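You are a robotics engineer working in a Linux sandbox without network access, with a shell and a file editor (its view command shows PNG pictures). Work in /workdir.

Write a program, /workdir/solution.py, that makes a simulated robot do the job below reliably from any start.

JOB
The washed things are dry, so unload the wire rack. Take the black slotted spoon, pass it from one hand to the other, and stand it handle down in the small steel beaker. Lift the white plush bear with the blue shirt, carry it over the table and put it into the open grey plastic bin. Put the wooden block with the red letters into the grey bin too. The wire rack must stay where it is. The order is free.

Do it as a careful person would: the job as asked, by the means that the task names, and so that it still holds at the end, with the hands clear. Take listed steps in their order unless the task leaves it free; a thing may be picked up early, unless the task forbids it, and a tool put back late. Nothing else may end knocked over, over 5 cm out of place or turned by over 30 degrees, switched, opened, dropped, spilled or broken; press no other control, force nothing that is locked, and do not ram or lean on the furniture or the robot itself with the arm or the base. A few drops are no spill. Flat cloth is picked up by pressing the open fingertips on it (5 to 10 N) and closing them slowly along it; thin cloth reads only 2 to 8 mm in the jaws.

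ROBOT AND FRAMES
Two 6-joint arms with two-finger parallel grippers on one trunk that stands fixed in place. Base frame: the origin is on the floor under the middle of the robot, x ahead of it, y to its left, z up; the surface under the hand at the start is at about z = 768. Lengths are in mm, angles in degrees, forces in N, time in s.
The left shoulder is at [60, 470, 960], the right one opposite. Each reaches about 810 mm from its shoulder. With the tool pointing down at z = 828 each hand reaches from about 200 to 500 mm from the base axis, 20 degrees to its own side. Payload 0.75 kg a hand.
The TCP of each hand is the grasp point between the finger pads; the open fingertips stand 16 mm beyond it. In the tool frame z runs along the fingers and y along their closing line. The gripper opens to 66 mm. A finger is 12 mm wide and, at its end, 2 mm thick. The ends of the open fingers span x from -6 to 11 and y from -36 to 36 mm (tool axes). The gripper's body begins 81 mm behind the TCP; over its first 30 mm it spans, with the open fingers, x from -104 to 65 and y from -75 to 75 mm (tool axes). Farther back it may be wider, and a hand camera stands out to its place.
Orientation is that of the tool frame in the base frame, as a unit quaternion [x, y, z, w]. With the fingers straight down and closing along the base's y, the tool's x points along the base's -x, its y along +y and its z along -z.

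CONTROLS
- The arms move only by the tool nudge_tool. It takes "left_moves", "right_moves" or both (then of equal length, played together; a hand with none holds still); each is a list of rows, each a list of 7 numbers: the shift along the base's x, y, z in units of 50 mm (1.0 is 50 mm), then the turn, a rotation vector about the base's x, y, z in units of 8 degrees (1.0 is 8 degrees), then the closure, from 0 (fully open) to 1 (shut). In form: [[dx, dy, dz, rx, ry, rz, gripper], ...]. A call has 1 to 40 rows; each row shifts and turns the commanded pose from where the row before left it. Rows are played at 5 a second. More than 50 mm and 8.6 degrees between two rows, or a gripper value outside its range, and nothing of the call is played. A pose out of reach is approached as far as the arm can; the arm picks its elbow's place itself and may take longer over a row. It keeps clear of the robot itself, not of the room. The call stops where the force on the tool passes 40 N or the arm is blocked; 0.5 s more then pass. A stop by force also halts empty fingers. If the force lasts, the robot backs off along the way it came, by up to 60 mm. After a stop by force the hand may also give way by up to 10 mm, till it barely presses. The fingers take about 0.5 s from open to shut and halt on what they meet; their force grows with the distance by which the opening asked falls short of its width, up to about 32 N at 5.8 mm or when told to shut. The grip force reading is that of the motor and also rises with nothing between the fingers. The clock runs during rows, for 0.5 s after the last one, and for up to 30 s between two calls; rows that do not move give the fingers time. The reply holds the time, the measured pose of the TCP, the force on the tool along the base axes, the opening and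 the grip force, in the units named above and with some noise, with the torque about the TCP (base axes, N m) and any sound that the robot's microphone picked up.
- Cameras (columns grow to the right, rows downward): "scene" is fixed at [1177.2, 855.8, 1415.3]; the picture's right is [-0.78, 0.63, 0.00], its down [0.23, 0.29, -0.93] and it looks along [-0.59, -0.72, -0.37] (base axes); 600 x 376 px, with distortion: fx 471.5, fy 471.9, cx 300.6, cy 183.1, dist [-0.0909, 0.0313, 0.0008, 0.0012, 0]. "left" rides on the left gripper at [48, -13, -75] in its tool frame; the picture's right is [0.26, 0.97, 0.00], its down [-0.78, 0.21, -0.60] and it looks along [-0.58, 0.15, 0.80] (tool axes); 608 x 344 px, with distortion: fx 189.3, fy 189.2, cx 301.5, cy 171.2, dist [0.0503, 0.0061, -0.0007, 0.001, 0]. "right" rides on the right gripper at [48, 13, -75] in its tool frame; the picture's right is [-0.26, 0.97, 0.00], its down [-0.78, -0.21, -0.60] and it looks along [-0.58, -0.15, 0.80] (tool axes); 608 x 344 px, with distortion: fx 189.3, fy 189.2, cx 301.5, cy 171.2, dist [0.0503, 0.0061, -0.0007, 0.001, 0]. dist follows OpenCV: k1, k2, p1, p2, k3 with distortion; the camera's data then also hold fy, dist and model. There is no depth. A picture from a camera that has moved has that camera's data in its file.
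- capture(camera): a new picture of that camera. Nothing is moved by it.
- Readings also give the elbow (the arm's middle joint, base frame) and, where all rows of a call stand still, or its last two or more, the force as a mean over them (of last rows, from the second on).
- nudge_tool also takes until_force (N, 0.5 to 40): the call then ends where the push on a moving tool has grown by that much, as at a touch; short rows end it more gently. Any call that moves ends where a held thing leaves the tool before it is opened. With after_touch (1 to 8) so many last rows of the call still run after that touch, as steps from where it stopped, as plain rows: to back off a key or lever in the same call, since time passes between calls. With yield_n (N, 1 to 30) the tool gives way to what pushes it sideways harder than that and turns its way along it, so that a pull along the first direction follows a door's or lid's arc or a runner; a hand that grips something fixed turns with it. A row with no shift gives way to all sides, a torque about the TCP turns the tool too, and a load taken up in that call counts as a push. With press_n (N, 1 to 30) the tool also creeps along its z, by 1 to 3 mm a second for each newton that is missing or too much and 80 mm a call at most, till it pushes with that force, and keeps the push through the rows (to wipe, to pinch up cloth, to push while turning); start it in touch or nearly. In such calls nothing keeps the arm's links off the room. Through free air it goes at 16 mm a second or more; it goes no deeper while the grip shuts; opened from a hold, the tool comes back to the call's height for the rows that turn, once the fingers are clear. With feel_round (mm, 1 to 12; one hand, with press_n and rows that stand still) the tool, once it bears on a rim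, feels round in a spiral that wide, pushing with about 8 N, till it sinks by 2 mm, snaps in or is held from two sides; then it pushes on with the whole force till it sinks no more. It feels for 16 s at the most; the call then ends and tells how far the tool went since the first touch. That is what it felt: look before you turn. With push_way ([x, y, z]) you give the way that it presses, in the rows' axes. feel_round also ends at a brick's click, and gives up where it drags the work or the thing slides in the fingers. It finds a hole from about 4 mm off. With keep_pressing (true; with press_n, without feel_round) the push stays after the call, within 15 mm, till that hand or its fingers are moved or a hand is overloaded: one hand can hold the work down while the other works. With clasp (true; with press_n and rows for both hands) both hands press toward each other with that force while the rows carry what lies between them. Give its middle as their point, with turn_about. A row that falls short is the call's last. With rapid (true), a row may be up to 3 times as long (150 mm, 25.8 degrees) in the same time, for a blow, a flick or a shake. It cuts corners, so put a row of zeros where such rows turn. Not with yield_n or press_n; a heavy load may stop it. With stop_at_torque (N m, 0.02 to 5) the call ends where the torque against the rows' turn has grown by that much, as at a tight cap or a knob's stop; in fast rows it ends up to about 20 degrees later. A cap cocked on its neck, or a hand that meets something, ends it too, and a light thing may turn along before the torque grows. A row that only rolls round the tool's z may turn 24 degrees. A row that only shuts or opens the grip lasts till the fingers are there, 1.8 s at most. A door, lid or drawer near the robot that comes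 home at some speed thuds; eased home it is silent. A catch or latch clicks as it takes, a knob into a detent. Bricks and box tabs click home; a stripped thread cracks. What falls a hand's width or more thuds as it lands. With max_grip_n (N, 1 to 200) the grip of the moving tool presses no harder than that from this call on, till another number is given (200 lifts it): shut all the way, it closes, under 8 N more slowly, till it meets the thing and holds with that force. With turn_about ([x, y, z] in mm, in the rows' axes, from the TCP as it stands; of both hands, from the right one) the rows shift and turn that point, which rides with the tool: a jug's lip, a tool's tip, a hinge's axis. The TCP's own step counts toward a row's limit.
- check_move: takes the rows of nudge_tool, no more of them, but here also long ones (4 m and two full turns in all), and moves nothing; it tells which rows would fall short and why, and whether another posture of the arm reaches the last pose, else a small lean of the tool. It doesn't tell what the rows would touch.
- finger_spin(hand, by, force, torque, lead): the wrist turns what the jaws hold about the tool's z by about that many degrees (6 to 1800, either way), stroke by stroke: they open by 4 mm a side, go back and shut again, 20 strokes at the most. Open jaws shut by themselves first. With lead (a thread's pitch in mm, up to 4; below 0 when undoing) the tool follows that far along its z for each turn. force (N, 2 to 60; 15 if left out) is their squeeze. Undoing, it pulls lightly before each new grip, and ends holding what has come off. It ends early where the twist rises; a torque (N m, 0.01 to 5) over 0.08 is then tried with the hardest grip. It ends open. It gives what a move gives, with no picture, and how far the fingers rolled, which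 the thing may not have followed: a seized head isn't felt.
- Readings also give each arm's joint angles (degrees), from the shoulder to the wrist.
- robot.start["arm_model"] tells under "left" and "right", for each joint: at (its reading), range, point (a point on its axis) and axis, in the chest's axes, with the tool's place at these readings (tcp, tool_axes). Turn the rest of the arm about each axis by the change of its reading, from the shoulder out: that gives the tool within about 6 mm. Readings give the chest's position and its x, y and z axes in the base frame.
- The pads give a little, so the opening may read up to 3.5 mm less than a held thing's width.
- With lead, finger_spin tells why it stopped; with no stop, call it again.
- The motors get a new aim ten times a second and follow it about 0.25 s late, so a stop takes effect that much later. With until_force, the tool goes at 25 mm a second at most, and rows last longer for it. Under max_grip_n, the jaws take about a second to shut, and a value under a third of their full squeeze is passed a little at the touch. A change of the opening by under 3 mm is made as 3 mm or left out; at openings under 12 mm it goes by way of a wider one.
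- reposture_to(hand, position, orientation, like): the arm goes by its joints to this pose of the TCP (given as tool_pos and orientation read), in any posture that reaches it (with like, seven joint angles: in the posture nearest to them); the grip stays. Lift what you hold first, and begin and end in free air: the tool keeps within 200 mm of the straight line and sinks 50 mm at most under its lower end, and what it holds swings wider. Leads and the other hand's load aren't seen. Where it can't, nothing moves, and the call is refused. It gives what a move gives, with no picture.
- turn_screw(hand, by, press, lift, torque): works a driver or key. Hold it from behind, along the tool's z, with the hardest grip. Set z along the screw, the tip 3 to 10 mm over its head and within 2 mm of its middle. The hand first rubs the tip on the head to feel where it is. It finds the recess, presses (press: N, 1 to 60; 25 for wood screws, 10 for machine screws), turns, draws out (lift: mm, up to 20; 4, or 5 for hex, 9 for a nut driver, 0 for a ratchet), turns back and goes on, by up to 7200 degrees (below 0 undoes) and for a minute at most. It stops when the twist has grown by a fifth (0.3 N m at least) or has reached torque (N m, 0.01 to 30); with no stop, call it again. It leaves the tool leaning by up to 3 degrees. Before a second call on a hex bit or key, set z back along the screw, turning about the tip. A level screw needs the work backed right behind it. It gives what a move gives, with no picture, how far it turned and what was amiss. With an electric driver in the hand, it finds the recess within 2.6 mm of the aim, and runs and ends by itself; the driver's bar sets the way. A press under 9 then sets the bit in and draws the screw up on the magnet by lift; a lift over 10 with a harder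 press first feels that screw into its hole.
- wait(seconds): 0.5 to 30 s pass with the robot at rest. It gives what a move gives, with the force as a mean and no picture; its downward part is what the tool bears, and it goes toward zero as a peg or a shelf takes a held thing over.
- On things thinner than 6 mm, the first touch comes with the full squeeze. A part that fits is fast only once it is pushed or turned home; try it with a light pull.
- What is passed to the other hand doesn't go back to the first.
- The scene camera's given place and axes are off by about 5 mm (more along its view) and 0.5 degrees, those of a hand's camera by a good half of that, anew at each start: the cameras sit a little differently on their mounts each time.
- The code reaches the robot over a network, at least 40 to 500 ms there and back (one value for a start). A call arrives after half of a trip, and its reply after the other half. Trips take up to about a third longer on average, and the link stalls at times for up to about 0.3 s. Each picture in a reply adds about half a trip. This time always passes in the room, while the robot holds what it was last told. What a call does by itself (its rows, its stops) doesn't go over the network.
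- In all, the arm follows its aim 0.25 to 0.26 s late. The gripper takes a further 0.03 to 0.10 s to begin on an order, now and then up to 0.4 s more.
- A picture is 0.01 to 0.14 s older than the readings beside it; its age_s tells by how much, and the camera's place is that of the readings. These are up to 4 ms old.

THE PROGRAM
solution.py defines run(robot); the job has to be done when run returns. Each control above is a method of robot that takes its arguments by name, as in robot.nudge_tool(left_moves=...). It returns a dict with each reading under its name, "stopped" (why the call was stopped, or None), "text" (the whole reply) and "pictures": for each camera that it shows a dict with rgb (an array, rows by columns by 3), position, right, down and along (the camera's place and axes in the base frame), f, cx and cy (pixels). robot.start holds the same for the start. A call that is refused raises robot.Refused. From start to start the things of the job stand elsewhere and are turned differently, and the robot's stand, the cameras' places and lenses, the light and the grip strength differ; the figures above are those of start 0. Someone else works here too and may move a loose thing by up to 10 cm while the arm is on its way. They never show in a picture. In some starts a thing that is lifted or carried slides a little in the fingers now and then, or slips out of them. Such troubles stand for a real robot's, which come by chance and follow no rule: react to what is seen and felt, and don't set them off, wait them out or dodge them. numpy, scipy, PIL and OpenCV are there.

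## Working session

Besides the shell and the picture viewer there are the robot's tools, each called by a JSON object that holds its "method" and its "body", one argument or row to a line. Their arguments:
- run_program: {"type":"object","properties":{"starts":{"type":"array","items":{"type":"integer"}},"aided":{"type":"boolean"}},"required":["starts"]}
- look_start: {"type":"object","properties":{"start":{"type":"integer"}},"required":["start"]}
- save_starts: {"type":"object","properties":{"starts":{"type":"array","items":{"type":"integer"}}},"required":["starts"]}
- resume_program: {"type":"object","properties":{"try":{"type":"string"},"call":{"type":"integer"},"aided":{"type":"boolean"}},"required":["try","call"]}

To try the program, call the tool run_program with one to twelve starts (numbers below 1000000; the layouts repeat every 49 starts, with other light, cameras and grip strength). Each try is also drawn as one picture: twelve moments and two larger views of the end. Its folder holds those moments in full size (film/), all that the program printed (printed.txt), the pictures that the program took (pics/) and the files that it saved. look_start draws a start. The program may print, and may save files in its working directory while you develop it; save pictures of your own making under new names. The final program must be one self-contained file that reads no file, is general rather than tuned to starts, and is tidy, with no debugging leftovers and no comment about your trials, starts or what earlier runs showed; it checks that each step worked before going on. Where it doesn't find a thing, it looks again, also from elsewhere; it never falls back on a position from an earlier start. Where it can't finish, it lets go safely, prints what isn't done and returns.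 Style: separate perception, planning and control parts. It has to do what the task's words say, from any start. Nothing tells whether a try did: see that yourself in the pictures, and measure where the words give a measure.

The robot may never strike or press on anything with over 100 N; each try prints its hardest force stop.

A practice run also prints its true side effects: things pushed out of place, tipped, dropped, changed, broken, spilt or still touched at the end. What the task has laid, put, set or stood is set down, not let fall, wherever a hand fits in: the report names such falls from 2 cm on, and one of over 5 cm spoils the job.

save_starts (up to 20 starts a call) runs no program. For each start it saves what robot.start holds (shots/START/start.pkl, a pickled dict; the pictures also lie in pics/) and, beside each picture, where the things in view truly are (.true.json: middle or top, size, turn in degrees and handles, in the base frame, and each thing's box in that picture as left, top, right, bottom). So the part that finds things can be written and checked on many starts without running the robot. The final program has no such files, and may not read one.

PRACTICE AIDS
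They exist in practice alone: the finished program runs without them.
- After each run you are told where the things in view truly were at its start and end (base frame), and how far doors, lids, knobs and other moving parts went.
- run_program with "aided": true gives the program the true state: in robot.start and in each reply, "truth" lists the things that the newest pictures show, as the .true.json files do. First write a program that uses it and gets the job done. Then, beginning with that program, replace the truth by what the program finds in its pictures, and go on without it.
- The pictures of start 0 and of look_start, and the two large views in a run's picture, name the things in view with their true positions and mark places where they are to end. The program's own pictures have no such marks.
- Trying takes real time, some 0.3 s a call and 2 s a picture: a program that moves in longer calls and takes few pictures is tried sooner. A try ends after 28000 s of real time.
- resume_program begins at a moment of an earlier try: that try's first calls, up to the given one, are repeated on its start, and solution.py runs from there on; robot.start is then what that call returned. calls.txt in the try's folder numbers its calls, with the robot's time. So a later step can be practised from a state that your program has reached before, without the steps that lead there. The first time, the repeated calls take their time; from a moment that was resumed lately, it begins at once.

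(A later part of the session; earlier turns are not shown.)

{"method": "run_program", "body": {
  "starts": [52,57,1007,1008,1009,1010,1011,1012,1013,1014,1015,1016],
  "aided": true
}}

```text
start 52: the program ran to its end; ended at 254 s after 122 calls; force stops 0; side effects: none; picture: runs/024_start52/film.png
truly, at the start (base frame, mm): slotted spoon middle [291.0, -96.0, 779.0], turned -84.0 degrees; steel beaker top [407.0, 124.0, 771.0], turned -42.0 degrees; plush toy middle [476.0, -174.0, 802.0]; grey toy bin top [526.0, -456.0, 772.0], turned -115.0 degrees; letter block middle [482.0, -35.0, 785.0], turned -90.0 degrees; steel beaker middle [407.0, 124.0, 818.0], turned -42.0 degrees; wire rack middle [422.0, -115.0, 823.0], turned -91.0 degrees; grey toy bin middle [526.0, -456.0, 805.0], turned -115.0 degrees
truly, at the end (base frame, mm): slotted spoon middle [387.0, 132.0, 868.0], turned 51.0 degrees; steel beaker top [407.0, 124.0, 771.0], turned -42.0 degrees; plush toy middle [512.0, -431.0, 801.0]; letter block middle [497.0, -544.0, 789.0], turned 155.0 degrees; steel beaker middle [407.0, 124.0, 818.0], turned -42.0 degrees; wire rack middle [422.0, -115.0, 823.0], turned -91.0 degrees; latch of network plug A middle [759.0, 293.0, 782.0], turned to -0.0 degrees (shut 0.0, open 4.0)
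truly, parts that move: latch of network plug A turns from 0 (shut) to 4 (open) degrees: -0 at the start, -0 to -0 on the way, -0 at the end
[122] All done.

start 57: the program ran to its end; ended at 257 s after 120 calls; force stops 0; side effects: none; picture: runs/024_start57/film.png
truly, at the start (base frame, mm): slotted spoon middle [291.0, -96.0, 779.0], turned -84.0 degrees; steel beaker top [374.0, 136.0, 771.0], turned 87.0 degrees; plush toy middle [476.0, -174.0, 802.0]; grey toy bin top [403.0, -544.0, 772.0], turned 99.0 degrees; letter block middle [482.0, -35.0, 785.0], turned -90.0 degrees; steel beaker middle [374.0, 136.0, 818.0], turned 87.0 degrees; wire rack middle [422.0, -115.0, 823.0], turned -91.0 degrees
truly, at the end (base frame, mm): slotted spoon middle [363.0, 152.0, 870.0], turned 107.0 degrees; steel beaker top [374.0, 136.0, 771.0], turned 87.0 degrees; plush toy middle [397.0, -525.0, 801.0]; steel beaker middle [374.0, 136.0, 818.0], turned 87.0 degrees; wire rack middle [422.0, -115.0, 823.0], turned -91.0 degrees
    [68] TRUTH grey toy bin [404.0, -545.0, 805.0] -> [399.0, -543.0, 805.0] 97.0 0
[120] All done.

start 1007: the program ran to its end; ended at 234 s after 114 calls; force stops 0; side effects: none; picture: runs/024_start1007/film.png
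truly, at the start (base frame, mm): slotted spoon middle [291.0, -96.0, 779.0], turned -84.0 degrees; steel beaker top [473.0, 233.0, 771.0], turned -164.0 degrees; plush toy middle [476.0, -174.0, 802.0]; grey toy bin top [373.0, -478.0, 772.0], turned -129.0 degrees; letter block middle [482.0, -35.0, 785.0], turned -90.0 degrees; wire rack middle [422.0, -115.0, 823.0], turned -91.0 degrees; steel beaker middle [473.0, 233.0, 818.0], turned -164.0 degrees
truly, at the end (base frame, mm): slotted spoon middle [452.0, 234.0, 869.0], turned 94.0 degrees; steel beaker top [473.0, 233.0, 771.0], turned -164.0 degrees; plush toy middle [384.0, -473.0, 801.0]; letter block middle [303.0, -533.0, 789.0], turned 139.0 degrees; steel beaker middle [473.0, 233.0, 818.0], turned -164.0 degrees; wire rack middle [422.0, -115.0, 823.0], turned -91.0 degrees; network plug A middle [761.0, 293.0, 774.0], turned 110.0 degrees
truly, parts that move: latch of network plug A turns from 0 (shut) to 4 (open) degrees: -0 at the start, -0 to -0 on the way, -0 at the end
[114] All done.

start 1008: the program ran to its end; ended at 216 s after 116 calls; force stops 0; side effects: none; picture: runs/024_start1008/film.png
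truly, at the start (base frame, mm): slotted spoon middle [291.0, -146.0, 779.0], turned -84.0 degrees; steel beaker top [494.0, 97.0, 771.0], turned -74.0 degrees; plush toy middle [476.0, -224.0, 802.0]; grey toy bin top [341.0, -566.0, 772.0], turned -108.0 degrees; letter block middle [482.0, -85.0, 785.0], turned -90.0 degrees; wire rack middle [422.0, -165.0, 823.0], turned -91.0 degrees; steel beaker middle [494.0, 97.0, 818.0], turned -74.0 degrees; grey toy bin middle [341.0, -566.0, 805.0], turned -108.0 degrees
truly, at the end (base frame, mm): slotted spoon middle [486.0, 114.0, 871.0], turned -168.0 degrees; steel beaker top [494.0, 97.0, 771.0], turned -74.0 degrees; plush toy middle [354.0, -551.0, 801.0]; steel beaker middle [494.0, 97.0, 818.0], turned -74.0 degrees; wire rack middle [422.0, -165.0, 823.0], turned -91.0 degrees; network plug A middle [761.0, 243.0, 774.0], turned 110.0 degrees
truly, parts that move: latch of network plug A turns from 0 (shut) to 4 (open) degrees: -0 at the start, -0 to -0 on the way, -0 at the end
[116] All done.

start 1009: the program ran to its end; ended at 224 s after 113 calls; force stops 0; side effects: none; picture: runs/024_start1009/film.png
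truly, at the start (base frame, mm): slotted spoon middle [341.0, -96.0, 779.0], turned -84.0 degrees; steel beaker top [477.0, 211.0, 771.0], turned 125.0 degrees; plush toy middle [526.0, -174.0, 802.0]; letter block middle [532.0, -35.0, 785.0], turned -90.0 degrees; wire rack middle [472.0, -115.0, 823.0], turned -91.0 degrees; steel beaker middle [477.0, 211.0, 818.0], turned 125.0 degrees
truly, at the end (base frame, mm): slotted spoon middle [456.0, 212.0, 869.0], turned 75.0 degrees; steel beaker top [477.0, 211.0, 771.0], turned 125.0 degrees; plush toy middle [566.0, -498.0, 801.0]; steel beaker middle [477.0, 211.0, 818.0], turned 125.0 degrees; wire rack middle [472.0, -115.0, 823.0], turned -91.0 degrees; network plug A middle [811.0, 293.0, 774.0], turned 110.0 degrees
truly, parts that move: latch of network plug A turns from 0 (shut) to 4 (open) degrees: -0 at the start, -0 to -0 on the way, -0 at the end
[113] All done.

start 1010: the program ran to its end; ended at 225 s after 114 calls; force stops 0; side effects: none; picture: runs/024_start1010/film.png
truly, at the start (base frame, mm): slotted spoon middle [341.0, -146.0, 779.0], turned -84.0 degrees; steel beaker top [511.0, 132.0, 771.0], turned 4.0 degrees; plush toy middle [526.0, -224.0, 802.0]; grey toy bin top [550.0, -567.0, 772.0], turned 121.0 degrees; letter block middle [532.0, -85.0, 785.0], turned -90.0 degrees; steel beaker middle [511.0, 132.0, 818.0], turned 4.0 degrees; wire rack middle [472.0, -165.0, 823.0], turned -91.0 degrees; grey toy bin middle [550.0, -567.0, 805.0], turned 121.0 degrees
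truly, at the end (base frame, mm): slotted spoon middle [492.0, 141.0, 868.0], turned 52.0 degrees; steel beaker top [511.0, 132.0, 771.0], turned 4.0 degrees; plush toy middle [540.0, -576.0, 801.0]; letter block middle [495.0, -500.0, 789.0], turned -146.0 degrees; steel beaker middle [511.0, 132.0, 818.0], turned 4.0 degrees; wire rack middle [472.0, -165.0, 823.0], turned -91.0 degrees; network plug A middle [811.0, 243.0, 774.0], turned 110.0 degrees
truly, parts that move: latch of network plug A turns from 0 (shut) to 4 (open) degrees: -0 at the start, -0 to -0 on the way, -0 at the end
[114] All done.

start 1011: the program ran to its end; ended at 205 s after 115 calls; force stops 0; side effects: none; picture: runs/024_start1011/film.png
truly, at the start (base frame, mm): slotted spoon middle [291.0, -46.0, 779.0], turned -84.0 degrees; steel beaker top [396.0, 243.0, 771.0], turned 4.0 degrees; plush toy middle [476.0, -124.0, 802.0]; grey toy bin top [436.0, -470.0, 772.0], turned -118.0 degrees; letter block middle [482.0, 15.0, 785.0], turned -90.0 degrees; wire rack middle [422.0, -65.0, 823.0], turned -91.0 degrees; steel beaker middle [396.0, 243.0, 818.0], turned 4.0 degrees; grey toy bin middle [436.0, -470.0, 805.0], turned -118.0 degrees
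truly, at the end (base frame, mm): slotted spoon middle [376.0, 249.0, 868.0], turned 71.0 degrees; steel beaker top [396.0, 243.0, 771.0], turned 4.0 degrees; plush toy middle [431.0, -448.0, 801.0]; letter block middle [400.0, -551.0, 789.0], turned 152.0 degrees; steel beaker middle [396.0, 243.0, 818.0], turned 4.0 degrees; wire rack middle [422.0, -65.0, 823.0], turned -91.0 degrees
truly, parts that move: latch of network plug A turns from 0 (shut) to 4 (open) degrees: -0 at the start, -0 to -0 on the way, -0 at the end
[115] All done.

start 1012: the program ran to its end; ended at 215 s after 126 calls; force stops 0; side effects: none; picture: runs/024_start1012/film.png
truly, at the start (base frame, mm): slotted spoon middle [341.0, -46.0, 779.0], turned -84.0 degrees; steel beaker top [425.0, 225.0, 771.0], turned -155.0 degrees; plush toy middle [526.0, -124.0, 802.0]; grey toy bin top [465.0, -415.0, 772.0], turned 145.0 degrees; letter block middle [532.0, 15.0, 785.0], turned -90.0 degrees; steel beaker middle [425.0, 225.0, 818.0], turned -155.0 degrees; wire rack middle [472.0, -65.0, 823.0], turned -91.0 degrees; grey toy bin middle [465.0, -415.0, 805.0], turned 145.0 degrees
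truly, at the end (base frame, mm): slotted spoon middle [404.0, 224.0, 868.0], turned 105.0 degrees; steel beaker top [425.0, 225.0, 771.0], turned -155.0 degrees; plush toy middle [469.0, -431.0, 801.0]; grey toy bin top [465.0, -415.0, 772.0], turned 145.0 degrees; letter block middle [388.0, -393.0, 789.0], turned 57.0 degrees; steel beaker middle [425.0, 225.0, 818.0], turned -155.0 degrees; wire rack middle [472.0, -65.0, 823.0], turned -91.0 degrees
[126] All done.

start 1013: the program ran to its end; ended at 220 s after 115 calls; force stops 0; side effects: none; picture: runs/024_start1013/film.png
truly, at the start (base frame, mm): slotted spoon middle [291.0, -46.0, 779.0], turned -84.0 degrees; steel beaker top [460.0, 300.0, 771.0], turned 135.0 degrees; plush toy middle [476.0, -124.0, 802.0]; grey toy bin top [505.0, -468.0, 772.0], turned -168.0 degrees; letter block middle [482.0, 15.0, 785.0], turned -90.0 degrees; wire rack middle [422.0, -65.0, 823.0], turned -91.0 degrees; steel beaker middle [460.0, 300.0, 818.0], turned 135.0 degrees; grey toy bin middle [505.0, -468.0, 805.0], turned -168.0 degrees
truly, at the end (base frame, mm): slotted spoon middle [443.0, 306.0, 870.0], turned 171.0 degrees; steel beaker top [460.0, 300.0, 771.0], turned 135.0 degrees; plush toy middle [510.0, -448.0, 801.0]; letter block middle [428.0, -507.0, 789.0], turned 100.0 degrees; steel beaker middle [460.0, 300.0, 818.0], turned 135.0 degrees; network plug A middle [761.0, 343.0, 774.0], turned 110.0 degrees; wire rack middle [422.0, -65.0, 823.0], turned -91.0 degrees
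truly, parts that move: latch of network plug A turns from 0 (shut) to 4 (open) degrees: -0 at the start, -0 to -0 on the way, -0 at the end
[115] All done.

start 1014: the program ran to its end; ended at 239 s after 117 calls; force stops 0; side effects: none; picture: runs/024_start1014/film.png
truly, at the start (base frame, mm): slotted spoon middle [291.0, -96.0, 779.0], turned -84.0 degrees; steel beaker top [404.0, 150.0, 771.0], turned -54.0 degrees; plush toy middle [476.0, -174.0, 802.0]; grey toy bin top [399.0, -499.0, 772.0], turned 112.0 degrees; letter block middle [482.0, -35.0, 785.0], turned -90.0 degrees; steel beaker middle [404.0, 150.0, 818.0], turned -54.0 degrees; wire rack middle [422.0, -115.0, 823.0], turned -91.0 degrees; grey toy bin middle [399.0, -499.0, 805.0], turned 112.0 degrees
truly, at the end (base frame, mm): slotted spoon middle [385.0, 158.0, 869.0], turned 49.0 degrees; steel beaker top [404.0, 150.0, 771.0], turned -54.0 degrees; plush toy middle [394.0, -518.0, 802.0]; steel beaker middle [404.0, 150.0, 818.0], turned -54.0 degrees; wire rack middle [422.0, -115.0, 823.0], turned -91.0 degrees
truly, parts that move: latch of network plug A turns from 0 (shut) to 4 (open) degrees: -0 at the start, -0 to -0 on the way, -0 at the end
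[117] All done.

start 1015: the program ran to its end; ended at 241 s after 115 calls; force stops 0; side effects: none; picture: runs/024_start1015/film.png
truly, at the start (base frame, mm): slotted spoon middle [341.0, -96.0, 779.0], turned -84.0 degrees; steel beaker top [543.0, 188.0, 771.0], turned -86.0 degrees; plush toy middle [526.0, -174.0, 802.0]; grey toy bin top [589.0, -469.0, 772.0], turned -68.0 degrees; letter block middle [532.0, -35.0, 785.0], turned -90.0 degrees; wire rack middle [472.0, -115.0, 823.0], turned -91.0 degrees; steel beaker middle [543.0, 188.0, 818.0], turned -86.0 degrees
truly, at the end (base frame, mm): slotted spoon middle [526.0, 194.0, 871.0], turned -180.0 degrees; steel beaker top [543.0, 188.0, 771.0], turned -86.0 degrees; plush toy middle [585.0, -489.0, 801.0]; steel beaker middle [543.0, 188.0, 818.0], turned -86.0 degrees; wire rack middle [472.0, -115.0, 823.0], turned -91.0 degrees; network plug A middle [811.0, 293.0, 774.0], turned 110.0 degrees
truly, parts that move: latch of network plug A turns from 0 (shut) to 4 (open) degrees: -0 at the start, -0 to -0 on the way, -0 at the end
[115] All done.

start 1016: the program ran to its end; ended at 206 s after 115 calls; force stops 0; side effects: none; picture: runs/024_start1016/film.png
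truly, at the start (base frame, mm): slotted spoon middle [291.0, -96.0, 779.0], turned -84.0 degrees; steel beaker top [495.0, 259.0, 771.0], turned 121.0 degrees; plush toy middle [476.0, -174.0, 802.0]; grey toy bin top [472.0, -482.0, 772.0], turned -124.0 degrees; letter block middle [482.0, -35.0, 785.0], turned -90.0 degrees; wire rack middle [422.0, -115.0, 823.0], turned -91.0 degrees; grey toy bin middle [472.0, -482.0, 805.0], turned -124.0 degrees; steel beaker middle [495.0, 259.0, 818.0], turned 121.0 degrees
truly, at the end (base frame, mm): slotted spoon middle [477.0, 270.0, 869.0], turned 72.0 degrees; steel beaker top [495.0, 259.0, 771.0], turned 121.0 degrees; plush toy middle [465.0, -459.0, 802.0]; grey toy bin top [472.0, -482.0, 772.0], turned -124.0 degrees; steel beaker middle [495.0, 259.0, 818.0], turned 121.0 degrees; wire rack middle [422.0, -115.0, 823.0], turned -91.0 degrees; latch of network plug A middle [759.0, 293.0, 782.0], turned to -0.0 degrees (shut 0.0, open 4.0); network plug A middle [761.0, 293.0, 774.0], turned 110.0 degrees
truly, parts that move: latch of network plug A turns from 0 (shut) to 4 (open) degrees: -0 at the start, -0 to -0 on the way, -0 at the end
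[115] All done.
```

```bash
cd /workdir && grep -c reposture runs/024_start52/calls.txt runs/024_start57/calls.txt; head -12 runs/024_start52/calls.txt; cat dev/faults.py; cat /tmp/plan.py; grep -h "FAULT plan" runs/0{18,19,21,22,23}*/debug.txt
```

```text
runs/024_start52/calls.txt:2
runs/024_start57/calls.txt:0
1 0.2 s capture
2 1.4 s capture
3 2.1 s capture
4 2.9 s capture
5 5.3 s reposture_to
6 11.4 s nudge_tool
7 12.5 s nudge_tool
8 12.9 s capture
9 15.6 s nudge_tool
10 16.1 s capture
11 27.3 s nudge_tool
12 27.7 s capture


# ---- development only: practise the recovery steps
def _start_no(start):
    import glob
    for f in glob.glob('/workdir/shots/*/start.pkl'):
        s = _pickle.load(open(f, 'rb'))
        if np.allclose(s['pictures']['scene']['position'], start['pictures']['scene']['position'], atol=0.05): return int(f.split('/')[-2])
def _drop(hand):
    th = hand.thing; print('    FAULT drop', th.name, hand.side, hand.pose.p)
    for g in (0.0, 1.0):
        r = hand.body.robot.nudge_tool(**{hand.side + '_moves': [[0, 0, 0, 0, 0, 0, g]] * 3}); hand.body.note(r)
    hand.check_hold()
def _faults(job):
    no = _start_no(job.body.robot.start); todo = list(PLAN.get(no, [])); rng = np.random.default_rng(no); print('    FAULT plan', no, todo)
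    def due(*key):
        for t in todo:
            if t[:len(key)] == key: todo.remove(t); return t[len(key):] or (None,)
    def misplace(th, d=None):
        step = (d or rng.uniform(40, 100)) * heading(rng.uniform(0, 360)); job.places[th] = job.places[th].twisted(np.r_[0, 0, rng.uniform(-20, 20) * (th is not BEAKER), step]); print('    FAULT belief', th.name, step)
    for hand in (job.left, job.right):
        def travel(pose, hand=hand, plain=hand.travel):
            if hand.thing:
                d = due('drop', hand.thing.name, hand.side)
                if d:
                    way = hand.plan.route(hand.pose, pose, hand.bulk, hand.body.cruise); k = int(round(d[0] * len(way)))
                    if k: hand.go(*way[:k], pace=STEADY)
                    _drop(hand)
            plain(pose)
        hand.travel = travel
        def take(thing, place, hand=hand, plain=hand.take):
            plain(thing, place)
            d = due('low', thing.name, hand.side)
            if d: hand.go(hand.pose.shifted(UP * d[0]), pace=SLOW); _drop(hand)
        hand.take = take
    def locate(hand, thing, place=None, plain=job.locate):
        if thing in job.places and place is None and (d := due('before', thing.name)): misplace(thing, *d)
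        view = plain(hand, thing, place)
        if place is None and (d := due('after', thing.name)): misplace(thing, *d)
        return view
    job.locate = locate
    if due('skip'): job.stow = lambda thing: None
    def put_in_bin(hand, plain=job.put_in_bin):
        if d := due('bin', hand.thing.name): misplace(BIN, *d)
        plain(hand)
    job.put_in_bin = put_in_bin
    def line_up(plain=job.line_up):
        if d := due('beaker', 'line'): misplace(BEAKER, *d)
        return plain()
    job.line_up = line_up
    def hover(over, plain=job.hover):
        if d := due('beaker', 'hover'): misplace(BEAKER, *d)
        return plain(over)
    job.hover = hover
FAULTS = _faults
PLAN = {
 37: [('drop','spoon','left',0.0)],
 42: [('drop','spoon','left',0.0)],
 49: [('drop','spoon','left',0.6)],
 52: [('drop','spoon','left',0.8)],
 53: [('drop','spoon','left',0.3)],
 54: [('drop','spoon','left',0.5)],
}
    FAULT plan 32 [('after', 'bear'), ('bin', 'bear'), ('after', 'block'), ('bin', 'block'), ('after', 'spoon'), ('beaker', 'line')]
    FAULT plan 33 [('before', 'bear'), ('before', 'block'), ('before', 'spoon'), ('beaker', 'hover')]
    FAULT plan 34 [('low', 'bear', 'right', 60), ('low', 'block', 'right', 50), ('low', 'spoon', 'right', 40)]
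    FAULT plan 35 [('drop', 'bear', 'right', 0.0), ('drop', 'block', 'right', 0.0), ('drop', 'spoon', 'right', 0.0)]
    FAULT plan 37 [('drop', 'bear', 'right', 0.5), ('drop', 'block', 'right', 0.5), ('drop', 'spoon', 'right', 1.0)]
    FAULT plan 38 [('drop', 'bear', 'right', 1.0), ('drop', 'block', 'right', 1.0), ('drop', 'spoon', 'left', 0.5)]
    FAULT plan 37 [('drop', 'spoon', 'right', 1.0), ('drop', 'spoon', 'left', 0.0)]
    FAULT plan 38 [('drop', 'spoon', 'right', 0.5), ('drop', 'spoon', 'left', 0.5)]
    FAULT plan 39 [('drop', 'spoon', 'right', 0.7), ('drop', 'spoon', 'left', 0.25)]
    FAULT plan 40 [('drop', 'spoon', 'right', 0.3), ('drop', 'spoon', 'left', 1.0)]
    FAULT plan 41 [('drop', 'spoon', 'right', 1.0), ('drop', 'spoon', 'left', 0.75)]
    FAULT plan 42 [('drop', 'spoon', 'left', 0.0)]
    FAULT plan 37 [('drop', 'spoon', 'right', 1.0), ('drop', 'spoon', 'left', 0.0)]
    FAULT plan 38 [('drop', 'spoon', 'right', 0.5), ('drop', 'spoon', 'left', 0.5)]
    FAULT plan 41 [('drop', 'spoon', 'right', 1.0), ('drop', 'spoon', 'left', 0.75)]
    FAULT plan 42 [('drop', 'spoon', 'left', 0.0)]
    FAULT plan 37 [('drop', 'spoon', 'right', 1.0), ('drop', 'spoon', 'left', 0.0)]
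    FAULT plan 39 [('drop', 'spoon', 'right', 0.7), ('drop', 'spoon', 'left', 0.25)]
    FAULT plan 42 [('drop', 'spoon', 'left', 0.0)]
    FAULT plan 49 [('drop', 'spoon', 'right', 0.0), ('drop', 'spoon', 'left', 0.6)]
    FAULT plan 50 [('drop', 'spoon', 'right', 0.5), ('drop', 'spoon', 'left', 1.0)]
    FAULT plan 51 [('low', 'spoon', 'right', 40), ('drop', 'spoon', 'left', 0.4)]
    FAULT plan 37 [('drop', 'spoon', 'left', 0.0)]
    FAULT plan 42 [('drop', 'spoon', 'left', 0.0)]
    FAULT plan 49 [('drop', 'spoon', 'left', 0.6)]
    FAULT plan 52 [('drop', 'spoon', 'left', 0.8)]
    FAULT plan 53 [('drop', 'spoon', 'left', 0.3)]
    FAULT plan 54 [('drop', 'spoon', 'left', 0.5)]
```

```bash
cd /workdir && for r in runs/024*; do echo "== $r"; grep -E "set the|TRUTH|held|took|stopped" $r/debug.txt | cut -c1-170; done | head -230
```

```text
== runs/024_start1007
  [26 56s] took right width 9.8 [ 4.4 -0.4  0.5]
  [28 62s] set the bear down right cost 0.3 gap 20 [ -7  66 117  14  36 -75] z [  8  12 -99]
    [37] TRUTH plush toy [389.0, -480.0, 798.0] -> [388.0, -476.0, 801.0] None None
    [38] TRUTH plush toy [388.0, -476.0, 801.0] -> [384.0, -473.0, 801.0] None None
    [52] TRUTH letter block [482.0, -35.0, 785.0] -> [484.0, -31.0, 787.0] -92.0 6
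  [52 112s] took right width 33.8 [ 1.6  0.  10. ]
  [54 118s] set the block down right cost 0.8 gap 15 [-15  73 130   3  34 -68] z [   0    0 -100]
  [77 170s] took right width 9.5 [-52.3   0.   15.3]
  [83 186s] held spoon c 0.71 s 0.64 v 0.62 fits [401.1  14.8 948.9] err [ 0.4  2.5 -1.5 -5.7] change [-9.8 -4.9  5.9] tip [38.8  0.6 -5. ] tilt 56/58
  [83 186s] held spoon c 0.69 s 0.64 v 0.62 fits [401.8  14.5 947.5] err [ 1.1  2.2 -2.9 -6.3] change [-8.6 -4.3  6.2] tip [39.6  0.7 -5.4] tilt 57/58
  [89 198s] took left width 2.1 [17.6 16.  79.3]
  [94 202s] held spoon c 0.96 s 0.62 v 0.71 fits [401.2  12.5 946.6] err [-0.2  1.2 -3.9 -3.7] change [ 1.9 -0.3  9. ] tip [ 32.4  31.7 179.5] tilt 56/56
  [99 213s] held spoon c 0.89 s 0.55 v 0.55 fits [ 487.4  291.6 1016.7] err [ 2.9  6.5 -1.4 86.6] change [ 0.5 -0.2  2.9] tip [ 30.5  31.6 179. ] tilt 6/6
  [103 218s] held spoon c 0.87 s 0.56 v 0.83 sure [458.7 243.6 986.9] err [  3.    5.5  -3.1 101.6] change [ 0.2 -0.1 -0.9] tip [ 30.9  31.4 181.7] tilt 6/6
    [109] TRUTH slotted spoon [467.0, 230.0, 885.0] -> [452.0, 234.0, 869.0] 94.0 21
== runs/024_start1008
    [23] TRUTH plush toy [476.0, -224.0, 802.0] -> [478.0, -220.0, 800.0] None None
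  [24 44s] took right width 10.4 [4.8 0.1 1. ]
  [26 50s] set the bear down right cost 0.4 gap 20 [ -22   67  119   13   39 -107] z [  4  13 -99]
    [36] TRUTH plush toy [357.0, -556.0, 797.0] -> [357.0, -552.0, 801.0] None None
    [37] TRUTH plush toy [357.0, -552.0, 801.0] -> [354.0, -551.0, 801.0] None None
    [48] stopped: stopped in row 7 (right hand): the force on the tool changed by as much as was asked; the commanded pose now lies on the row's line, as far along as t
    [54] TRUTH letter block [482.0, -85.0, 785.0] -> [482.0, -83.0, 788.0] -90.0 10
  [54 104s] took right width 32.9 [ 3.4  0.  11.5]
  [56 109s] set the block down right cost 0.5 gap 16 [ -40   62  113   12   42 -123] z [  4  13 -99]
    [66] TRUTH letter block [328.0, -656.0, 794.0] -> [328.0, -654.0, 789.0] 166.0 0
  [80 160s] took right width 9.7 [-53.8   0.   19.9]
  [85 175s] held spoon c 0.64 s 0.64 v 0.63 fits [407.4  21.  975.9] err [ 1.3  1.5 -0.8 -6.6] change [-12.8  -2.2   6.2] tip [38.1  0.3 -2.8] tilt 61/62
  [85 175s] held spoon c 0.65 s 0.69 v 0.69 fits [406.6  26.  978.8] err [ 0.   6.4  2.5 -3.6] change [-21.3  -6.8   5.2] tip [34.7 -3.3  7.2] tilt 56/62
  [91 185s] took left width 2.2 [16.5 16.  78. ]
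  [96 189s] held spoon c 0.85 s 0.71 v 0.70 fits [406.6  20.4 974.1] err [-0.7  1.9 -1.6 -3.9] change [-0.4 -1.9 -2. ] tip [ 32.1  30.4 176. ] tilt 60/62
  [102 198s] held spoon c 0.81 s 0.53 v 0.69 fits [ 451.   160.5 1007.8] err [-2.4  3.2 -1.6 41.7] change [ 0.2 -0.4  1.1] tip [ 32.6  29.3 177.7] tilt 12/13
  [106 202s] held spoon c 0.83 s 0.69 v 0.82 sure [469.1 107.6 989.4] err [-1.2  4.3 -2.  47.1] change [-0.2 -1.4  1.5] tip [ 28.3  30.7 177.3] tilt 13/13
    [111] TRUTH slotted spoon [490.0, 105.0, 877.0] -> [486.0, 114.0, 871.0] -168.0 19
== runs/024_start1009
    [22] TRUTH plush toy [527.0, -172.0, 801.0] -> [528.0, -169.0, 801.0] None None
  [23 45s] took right width 12.5 [ 5.7 -0.3  0.1]
  [25 50s] set the bear down right cost 0.3 gap 20 [-2 41 72 -7 53 33] z [ 12  -7 -99]
    [35] TRUTH plush toy [563.0, -503.0, 799.0] -> [566.0, -502.0, 802.0] None None
    [36] TRUTH plush toy [566.0, -502.0, 802.0] -> [566.0, -499.0, 802.0] None None
  [49 97s] took right width 33.2 [0.8 0.  9.9]
  [51 104s] set the block down right cost 3.8 gap 6 [ 5 46 83 -2 55 35] z [   0    0 -100]
    [62] TRUTH letter block [500.0, -436.0, 794.0] -> [501.0, -436.0, 789.0] 59.0 0
  [75 160s] took right width 9.5 [-52.8   0.   11. ]
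  [81 177s] held spoon c 0.64 s 0.62 v 0.60 fits [399.6   9.6 950.8] err [ -1.1   3.6  -1.  -12.4] change [-22.7 -11.3   2.9] tip [42.3  0.1  6.3] tilt 50/53
  [81 177s] held spoon c 0.65 s 0.66 v 0.62 fits [401.1  10.5 950. ] err [  0.4   4.5  -1.8 -11.4] change [-23. -12.   2.] tip [41.9 -2.7  9.2] tilt 49/53
  [88 190s] took left width 2.2 [16.4 16.  80.2]
  [93 195s] held spoon c 0.82 s 0.76 v 0.81 sure [399.8   5.4 952.4] err [ -1.8   2.4  -2.7 -15.8] change [3.  0.2 1.9] tip [ 33.2  25.7 180.5] tilt 53/53
  [99 204s] held spoon c 0.78 s 0.73 v 0.65 fits [ 494.8  259.1 1009.4] err [ -0.3   8.3  -2.6 103.3] change [-0.6 -2.3 -2.5] tip [ 33.1  26.4 184.6] tilt 7/5
  [102 207s] held spoon c 0.86 s 0.73 v 0.84 sure [458.1 206.8 993.3] err [ -0.4   7.5  -0.7 103.2] change [ 0.3  0.6 -0.6] tip [ 34.5  25.2 182.6] tilt 6/4
    [108] TRUTH slotted spoon [471.0, 205.0, 877.0] -> [456.0, 212.0, 869.0] 75.0 22
== runs/024_start1010
    [22] TRUTH plush toy [526.0, -224.0, 802.0] -> [527.0, -220.0, 800.0] None None
    [23] TRUTH plush toy [527.0, -220.0, 800.0] -> [530.0, -221.0, 801.0] None None
  [23 49s] took right width 10.6 [3.6 0.4 0.4]
  [25 55s] set the bear down right cost 0.4 gap 20 [-10  44  77  -7  52  52] z [  8 -11 -99]
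    [47] stopped: stopped in row 4 (right hand): the force on the tool changed by as much as was asked; the commanded pose now lies on the row's line, as far along as t
    [50] TRUTH letter block [532.0, -85.0, 785.0] -> [533.0, -80.0, 788.0] -88.0 11
  [50 105s] took right width 33.0 [-1.  0. 14.]
  [52 112s] set the block down right cost 2.6 gap 7 [  -1   51   92  -10   46 -113] z [  7 -12 -99]
    [62] TRUTH letter block [495.0, -500.0, 792.0] -> [495.0, -500.0, 789.0] -146.0 0
  [79 164s] took right width 9.6 [-52.9   0.   17.1]
  [84 180s] held spoon c 0.78 s 0.64 v 0.62 fits [404.7  20.8 970.8] err [-0.2  1.8 -2.6 -3.7] change [-6.  -7.6  4.2] tip [39.3  0.9 -1. ] tilt 55/57
  [90 192s] took left width 2.0 [17.9 16.  79.2]
  [95 196s] held spoon c 0.89 s 0.73 v 0.73 fits [405.4  18.5 971.7] err [-0.7  1.6 -1.6 -1.9] change [ 0.4 -1.8 -1.9] tip [ 33.1  29.1 178.2] tilt 56/57
  [100 204s] held spoon c 0.87 s 0.60 v 0.72 fits [ 424.7  110.8 1008.7] err [ 2.2  4.3 -4.4 90.3] change [0.8 0.7 3.8] tip [ 33.1  29.9 181.3] tilt 11/11
  [104 209s] held spoon c 0.85 s 0.65 v 0.85 sure [471.5 137.3 988.5] err [  1.8   4.5  -0.5 101.3] change [-0.3 -0.1 -0.3] tip [ 32.   29.9 178.8] tilt 12/11
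    [109] TRUTH slotted spoon [499.0, 136.0, 877.0] -> [492.0, 141.0, 868.0] 52.0 22
== runs/024_start1011
    [24] TRUTH plush toy [476.0, -124.0, 802.0] -> [478.0, -119.0, 800.0] None None
    [26] TRUTH plush toy [480.0, -118.0, 801.0] -> [483.0, -120.0, 801.0] None None
  [26 45s] took right width 11.8 [ 4.6  0.4 -1. ]
  [28 50s] set the bear down right cost 0.3 gap 19 [  0  60 107   9  39 -73] z [  6  12 -99]
    [37] TRUTH plush toy [431.0, -450.0, 798.0] -> [432.0, -448.0, 801.0] None None
    [52] TRUTH letter block [482.0, 15.0, 785.0] -> [482.0, 18.0, 787.0] -86.0 7
  [52 95s] took right width 33.4 [-0.4  0.   8.5]
  [54 100s] set the block down right cost 1.2 gap 12 [ -3  57 105 -22  49 -54] z [-13 -24 -96]
  [78 146s] took right width 10.1 [-54.3   0.   10.3]
  [84 162s] held spoon c 0.69 s 0.67 v 0.66 fits [401.6  18.  940.5] err [ 2.7  1.1 -6.  -9.1] change [-18.3  -2.9   4.9] tip [43.8 -0.9  7.3] tilt 59/60
  [84 162s] held spoon c 0.71 s 0.69 v 0.69 fits [402.2  19.5 940. ] err [ 3.2  2.5 -6.4 -8.6] change [-18.3  -3.9   4.2] tip [43.2 -2.4 10.4] tilt 58/60
  [90 173s] took left width 3.2 [15.6 16.  78.5]
  [95 176s] held spoon c 0.67 s 0.76 v 0.76 fits [398.4  18.7 942.4] err [-0.7  0.7 -3.  -4.2] change [ 0.3 -2.5  0.8] tip [ 31.5  30.5 173.8] tilt 58/60
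  [95 176s] held spoon c 0.67 s 0.80 v 0.76 fits [399.   20.4 942.1] err [ 0.1  2.5 -3.5 -4.8] change [ 1.8 -1.1  3.9] tip [ 32.   29.5 172.5] tilt 59/60
  [101 187s] held spoon c 0.85 s 0.55 v 0.57 fits [ 431.3  290.1 1014.2] err [  1.8   5.6  -2.7 128.3] change [-0.2 -0.7  0.3] tip [ 31.7  31.4 175.9] tilt 7/5
  [104 190s] held spoon c 0.86 s 0.75 v 0.79 fits [384.4 256.6 994.1] err [  1.5   4.2   2.2 131.1] change [ 0.5 -0.1 -0.5] tip [ 30.7  29.7 173.2] tilt 6/4
    [110] TRUTH slotted spoon [390.0, 241.0, 876.0] -> [376.0, 249.0, 868.0] 71.0 22
== runs/024_start1012
    [23] TRUTH plush toy [527.0, -122.0, 801.0] -> [528.0, -119.0, 801.0] None None
  [29 53s] took right width 11.7 [ 1.4 -2.  -4.4]
  [31 58s] set the bear down right cost 0.4 gap 16 [  9  54  99 -12  41  52] z [ 11  -9 -99]
    [41] TRUTH plush toy [471.0, -431.0, 798.0] -> [472.0, -429.0, 801.0] None None
    [42] TRUTH plush toy [472.0, -429.0, 801.0] -> [468.0, -431.0, 801.0] None None
    [58] TRUTH letter block [532.0, 15.0, 785.0] -> [528.0, 16.0, 789.0] -78.0 14
  [58 104s] took right width 33.0 [ 4.5  0.  10.9]
  [60 110s] set the block down right cost 3.7 gap 10 [  12   60  108    5   49 -140] z [-11   8 -99]
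    [70] TRUTH letter block [388.0, -392.0, 798.0] -> [388.0, -393.0, 789.0] 57.0 0
    [84] stopped: stopped in row 2 (right hand): the force on the tool changed by as much as was asked; the commanded pose now lies on the row's line, as far along as t
  [86 156s] took right width 9.5 [-52.6   0.   11.2]
  [92 172s] held spoon c 0.76 s 0.64 v 0.62 fits [456.4  19.1 933.4] err [ 3.5  0.7 -4.  -3.3] change [-4.3 -4.9  3.4] tip [42.3  0.9  1.9] tilt 69/70
  [100 184s] took left width 2.6 [16.9 16.  78.7]
  [105 188s] held spoon c 0.76 s 0.74 v 0.74 fits [455.3  19.  934.9] err [ 1.5  1.6 -3.5  0.3] change [ 1.2 -0.8  4.6] tip [ 33.3  29.3 176.4] tilt 69/70
  [111 197s] held spoon c 0.81 s 0.62 v 0.80 fits [ 471.   277.2 1013.1] err [  3.6   5.8  -0.8 127.5] change [-0.6 -3.4 -3.5] tip [ 29.3  32.1 177.5] tilt 9/7
  [115 201s] held spoon c 0.86 s 0.64 v 0.78 fits [417.  248.3 989.1] err [  4.1   4.9  -1.8 138.4] change [ 0.6 -0.2 -0. ] tip [ 29.   30.5 179.9] tilt 6/5
    [121] TRUTH slotted spoon [419.0, 222.0, 880.0] -> [404.0, 216.0, 872.0] 108.0 16
    [122] TRUTH slotted spoon [404.0, 216.0, 872.0] -> [404.0, 224.0, 868.0] 105.0 22
== runs/024_start1013
  [26 48s] took right width 13.8 [ 4.7 -0.5 -1. ]
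  [28 54s] set the bear down right cost 0.2 gap 20 [  1  49  89   3  44 -14] z [ 14   3 -99]
    [38] TRUTH plush toy [515.0, -455.0, 799.0] -> [515.0, -451.0, 801.0] None None
    [39] TRUTH plush toy [515.0, -451.0, 801.0] -> [510.0, -449.0, 802.0] None None
    [52] TRUTH letter block [482.0, 15.0, 785.0] -> [482.0, 18.0, 787.0] -85.0 8
  [52 101s] took right width 33.3 [1.4 0.  8.5]
  [54 107s] set the block down right cost 3.4 gap 8 [ -4  53  96  -2  56 -12] z [-14  -3 -99]
    [63] TRUTH letter block [429.0, -506.0, 794.0] -> [428.0, -507.0, 789.0] 100.0 0
    [77] TRUTH slotted spoon [291.0, -46.0, 779.0] -> [290.0, -48.0, 785.0] -88.0 96
  [77 154s] took right width 7.7 [-53.1   0.    9.7]
  [83 171s] held spoon c 0.53 s 0.63 v 0.62 fits [405.1  12.8 946.5] err [  4.2   0.9  -8.  -21.1] change [-8.9 -3.4  6.2] tip [41.9  1.4 -7.2] tilt 58/53
  [83 171s] held spoon c 0.64 s 0.67 v 0.62 fits [403.   12.5 950.3] err [  1.3   0.3  -3.4 -18.7] change [-32.  -10.5   6.5] tip [41.5 -0.9  2.6] tilt 51/53
  [89 182s] took left width 2.6 [17.1 16.  78.7]
  [94 186s] held spoon c 0.87 s 0.69 v 0.79 fits [402.2  11.5 953.3] err [ -1.5   1.4  -2.6 -20.5] change [3.4 0.4 6.6] tip [ 35.8  24.5 174.6] tilt 52/53
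  [100 199s] held spoon c 0.97 s 0.63 v 0.63 fits [ 433.4  359.7 1010.3] err [-2.2  6.  -1.7 76.2] change [ 0.2 -0.8  1.6] tip [ 36.   24.2 176.9] tilt 7/6
  [104 203s] held spoon c 0.87 s 0.64 v 0.76 fits [428.8 307.2 988.4] err [-2.9  6.5 -1.6 74.7] change [ 0.   0.3 -0.2] tip [ 36.9  24.3 176.1] tilt 6/5
    [110] TRUTH slotted spoon [454.0, 299.0, 878.0] -> [443.0, 306.0, 870.0] 171.0 21
== runs/024_start1014
    [22] TRUTH plush toy [476.0, -174.0, 802.0] -> [477.0, -169.0, 800.0] None None
    [23] TRUTH plush toy [477.0, -169.0, 800.0] -> [480.0, -169.0, 802.0] None None
  [23 47s] took right width 12.8 [ 4.5 -0.6 -4. ]
  [25 52s] set the bear down right cost 0.4 gap 18 [ -5  64 115 -10  35  71] z [  6 -13 -99]
    [35] TRUTH plush toy [399.0, -515.0, 801.0] -> [394.0, -518.0, 802.0] None None
    [51] TRUTH letter block [482.0, -35.0, 785.0] -> [482.0, -32.0, 788.0] -88.0 9
  [51 113s] took right width 33.2 [ 2.6  0.  13.6]
  [53 119s] set the block down right cost 1.2 gap 15 [  8  65 117  -1  50  79] z [-19  -8 -98]
    [63] TRUTH letter block [331.0, -436.0, 796.0] -> [330.0, -439.0, 789.0] 24.0 0
  [77 178s] took right width 9.9 [-52.7   0.   12.7]
  [83 194s] held spoon c 0.56 s 0.60 v 0.60 fits [400.7  14.2 965.9] err [ 1.1 -1.2 -2.2 -4.4] change [-5.  -8.1  3.8] tip [42.   1.8  1.4] tilt 52/51
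  [83 194s] held spoon c 0.69 s 0.64 v 0.63 fits [401.8  17.2 963.4] err [ 2.2  1.7 -4.5 -4.8] change [-5.7 -9.6  4.1] tip [42.   1.1  7.6] tilt 50/51
  [89 205s] took left width 3.1 [18.8 16.  77.5]
  [94 209s] held spoon c 0.85 s 0.67 v 0.73 fits [399.9  14.7 962.7] err [-1.   1.1 -3.2  2.9] change [-1.8 -2.5 -7. ] tip [ 37.   32.  176.1] tilt 50/51
  [100 217s] held spoon c 0.81 s 0.58 v 0.81 sure [ 438.2  187.8 1012. ] err [  1.2   5.1  -1.  106. ] change [ 1.1 -1.5  2. ] tip [ 33.8  31.1 176.1] tilt 8/6
  [105 223s] held spoon c 0.95 s 0.70 v 0.81 sure [392.6 146.9 992.1] err [  2.    4.7   1.  108.5] change [0.4 0.1 0.6] tip [ 33.1  30.2 174.7] tilt 6/4
    [112] TRUTH slotted spoon [401.0, 147.0, 879.0] -> [385.0, 158.0, 869.0] 49.0 22
== runs/024_start1015
  [24 51s] took right width 11.6 [ 5.5 -0.6 -2.4]
  [26 56s] set the bear down right cost 0.4 gap 18 [  1  37  65 -10  58  66] z [  6 -12 -99]
    [36] TRUTH plush toy [582.0, -488.0, 797.0] -> [583.0, -489.0, 801.0] None None
    [50] TRUTH letter block [532.0, -35.0, 785.0] -> [531.0, -34.0, 788.0] -87.0 11
  [50 109s] took right width 32.8 [2.  0.  7.7]
  [52 115s] set the block down right cost 2.2 gap 13 [ 9 38 68  2 48 74] z [ 19   8 -98]
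    [63] TRUTH letter block [595.0, -377.0, 796.0] -> [604.0, -377.0, 789.0] 23.0 0
    [64] TRUTH letter block [604.0, -377.0, 789.0] -> [599.0, -379.0, 789.0] 25.0 0
  [78 179s] took right width 10.0 [-53.7   0.   12.8]
  [84 196s] held spoon c 0.66 s 0.64 v 0.62 fits [399.9  15.7 929.5] err [ 1.2  1.8 -1.6 -6.9] change [-3.5 -7.1  4.6] tip [39.3  4.3  2.4] tilt 65/65
  [84 196s] held spoon c 0.68 s 0.64 v 0.64 fits [400.2  16.4 928.7] err [ 1.4  2.5 -2.3 -6.9] change [-8.7 -7.6  5.6] tip [39.2  4.1  3.9] tilt 65/65
  [90 208s] took left width 2.8 [16.8 16.  77.7]
  [95 212s] held spoon c 0.89 s 0.72 v 0.73 fits [400.2  16.3 927.7] err [ 0.5  2.4 -3.5  2.8] change [ 2.4 -2.4  5.9] tip [ 28.4  29.6 174.2] tilt 66/66
  [101 221s] held spoon c 0.89 s 0.62 v 0.62 fits [ 486.9  270.4 1005.8] err [ 0.5  5.2 -2.4 69.2] change [-0.2 -0.8  2.6] tip [ 28.   30.7 178.8] tilt 13/12
  [105 226s] held spoon c 0.79 s 0.67 v 0.83 sure [493.8 201.7 988.7] err [ 0.8  5.5 -2.6 67.7] change [-0.7 -0.7  0.3] tip [ 25.8  33.  178.6] tilt 12/12
    [110] TRUTH slotted spoon [531.0, 188.0, 878.0] -> [526.0, 194.0, 871.0] -180.0 20
== runs/024_start1016
    [24] TRUTH plush toy [477.0, -172.0, 801.0] -> [477.0, -169.0, 803.0] None None
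  [24 43s] took right width 10.8 [ 6.5 -1.6 -0.3]
  [26 48s] set the bear down right cost 0.2 gap 20 [ -2  54  97   9  44 -68] z [  8  11 -99]
    [36] TRUTH plush toy [473.0, -462.0, 800.0] -> [469.0, -461.0, 801.0] None None
    [37] TRUTH plush toy [469.0, -461.0, 801.0] -> [465.0, -459.0, 802.0] None None
    [49] stopped: stopped in row 3 (right hand): the force on the tool changed by as much as was asked; the commanded pose now lies on the row's line, as far along as t
    [52] TRUTH letter block [482.0, -35.0, 785.0] -> [481.0, -31.0, 787.0] -86.0 9
  [52 94s] took right width 33.4 [0.6 0.  9.8]
  [53 99s] set the block down right cost 0.5 gap 16 [-14  54  97  -1  48 -74] z [   0    0 -100]
  [79 147s] took right width 9.9 [-51.9   0.   18.6]
  [84 162s] held spoon c 0.60 s 0.64 v 0.63 fits [405.4  20.6 962.7] err [ 0.9  1.1 -0.8 -5.9] change [-9.1 -6.6  6.7] tip [39.3  1.8 -4.1] tilt 57/58
  [84 162s] held spoon c 0.59 s 0.64 v 0.63 fits [405.5  20.7 962.8] err [ 1.   1.1 -0.6 -5.7] change [-7.9 -6.9  6.2] tip [39.3  1.5 -3.6] tilt 57/58
  [90 173s] took left width 2.3 [16.7 16.  78.5]
  [95 177s] held spoon c 0.87 s 0.75 v 0.74 fits [403.2  20.5 964. ] err [-2.2  3.  -2.5 -4.4] change [2.1 0.1 6.6] tip [ 35.2  28.5 174.5] tilt 57/58
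  [101 188s] held spoon c 0.89 s 0.67 v 0.82 sure [ 428.7  262.9 1013.9] err [  4.4   4.8  -2.  117.4] change [ 0.8 -8.6 -0.4] tip [ 11.8  28.  181.9] tilt 13/11
  [105 192s] held spoon c 0.90 s 0.71 v 0.81 sure [485.  271.1 991.7] err [  5.7   6.4  -2.1 163.7] change [-0.9  0.3 -1.1] tip [ 12.9  31.6 180.2] tilt 7/6
    [110] TRUTH slotted spoon [487.0, 255.0, 882.0] -> [477.0, 270.0, 869.0] 72.0 22
== runs/024_start52
    [6] stopped: stopped in row 23 (left hand): the arm was blocked; the commanded pose is now the measured one
  [28 60s] took right width 10.2 [ 5.9 -0.7 -1.9]
  [30 66s] set the bear down right cost 0.3 gap 20 [  1  48  85  10  48 -78] z [  4  13 -99]
    [39] TRUTH plush toy [520.0, -437.0, 798.0] -> [519.0, -435.0, 802.0] None None
    [40] TRUTH plush toy [519.0, -435.0, 802.0] -> [512.0, -432.0, 802.0] None None
    [51] stopped: stopped in row 3 (right hand): the force on the tool changed by as much as was asked; the commanded pose now lies on the row's line, as far along as t
    [55] TRUTH letter block [482.0, -35.0, 785.0] -> [482.0, -32.0, 788.0] -89.0 13
  [55 117s] took right width 32.8 [ 2.7  0.  10.5]
  [57 124s] set the block down right cost 0.4 gap 16 [ -9  48  86   1  49 -75] z [   0    0 -100]
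  [83 180s] took right width 10.0 [-51.6   0.   17.5]
  [88 196s] held spoon c 0.76 s 0.64 v 0.63 fits [453.6  21.3 961.6] err [ 0.5  2.4 -1.5 -2.9] change [-8.8 -7.4  5.3] tip [39.8  0.9 -2.2] tilt 65/67
  [96 213s] took left width 2.0 [18.1 16.  78.6]
  [101 218s] held spoon c 0.89 s 0.75 v 0.74 fits [453.3  17.8 960.1] err [-0.6  1.9 -3.1 -1.2] change [ 2.5 -0.1 10. ] tip [ 36.   30.1 178.8] tilt 66/65
  [107 228s] held spoon c 0.88 s 0.72 v 0.83 sure [ 395.   176.4 1007.6] err [ 1.2  6.1 -3.4 84.1] change [-0.4 -0.5 -1.3] tip [ 36.3  30.5 180.6] tilt 6/4
  [112 235s] held spoon c 0.84 s 0.58 v 0.80 fits [365.8 127.4 988.8] err [ 0.7  5.4 -1.3 76.3] change [ 0.4 -0.9 -1. ] tip [ 33.5  29.4 180.4] tilt 6/4
    [117] TRUTH slotted spoon [404.0, 124.0, 878.0] -> [387.0, 132.0, 868.0] 51.0 22
== runs/024_start57
  [23 55s] took right width 11.5 [ 3.9 -1.1 -2.1]
  [25 61s] set the bear down right cost 0.4 gap 18 [ -14   58  104   11   49 -122] z [ -3  14 -99]
    [35] TRUTH plush toy [409.0, -527.0, 799.0] -> [405.0, -528.0, 801.0] None None
    [36] TRUTH plush toy [405.0, -528.0, 801.0] -> [400.0, -526.0, 801.0] None None
    [52] TRUTH letter block [482.0, -35.0, 785.0] -> [482.0, -33.0, 788.0] -87.0 10
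  [52 120s] took right width 33.1 [2.2 0.  8.8]
  [54 127s] set the block down right cost 0.4 gap 16 [ -24   54   99    1   47 -123] z [   0    0 -100]
    [68] TRUTH plush toy [401.0, -527.0, 801.0] -> [397.0, -525.0, 801.0] None None
    [68] TRUTH letter block [419.0, -625.0, 789.0] -> [412.0, -623.0, 789.0] -172.0 0
    [68] TRUTH grey toy bin [404.0, -545.0, 805.0] -> [399.0, -543.0, 805.0] 97.0 0
  [82 186s] took right width 9.7 [-51.5   0.   16.9]
  [88 203s] held spoon c 0.68 s 0.60 v 0.62 fits [401.5  12.3 947. ] err [ 1.   1.4 -2.4 -9.4] change [-16.   -4.7   7.9] tip [40.2  1.1 -5.8] tilt 57/58
  [88 203s] held spoon c 0.70 s 0.64 v 0.62 fits [401.6  13.8 947. ] err [ 1.1  2.9 -2.3 -9.1] change [-17.2  -5.8   7.8] tip [39.7  0.4 -2.8] tilt 56/58
  [94 216s] took left width 2.2 [16.4 16.  79.5]
  [99 221s] held spoon c 0.93 s 0.62 v 0.66 fits [400.3  10.7 949.5] err [-1.2  1.8 -1.8 -7.3] change [ 0.4 -1.5  1.5] tip [ 33.2  29.7 176.7] tilt 56/58
  [104 231s] held spoon c 0.76 s 0.58 v 0.83 sure [ 402.8  173.  1012.5] err [ 1.1  4.3 -2.6 88.7] change [ 0.8 -3.6  3.7] tip [ 23.1  29.2 181.5] tilt 10/8
  [109 238s] held spoon c 0.78 s 0.74 v 0.82 sure [357.6 139.8 990.2] err [  1.9   5.7  -0.7 112.2] change [-0.7  0.5  0.4] tip [ 23.7  32.3 179.2] tilt 6/4
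    [115] TRUTH slotted spoon [370.0, 132.0, 880.0] -> [363.0, 152.0, 870.0] 107.0 21
```

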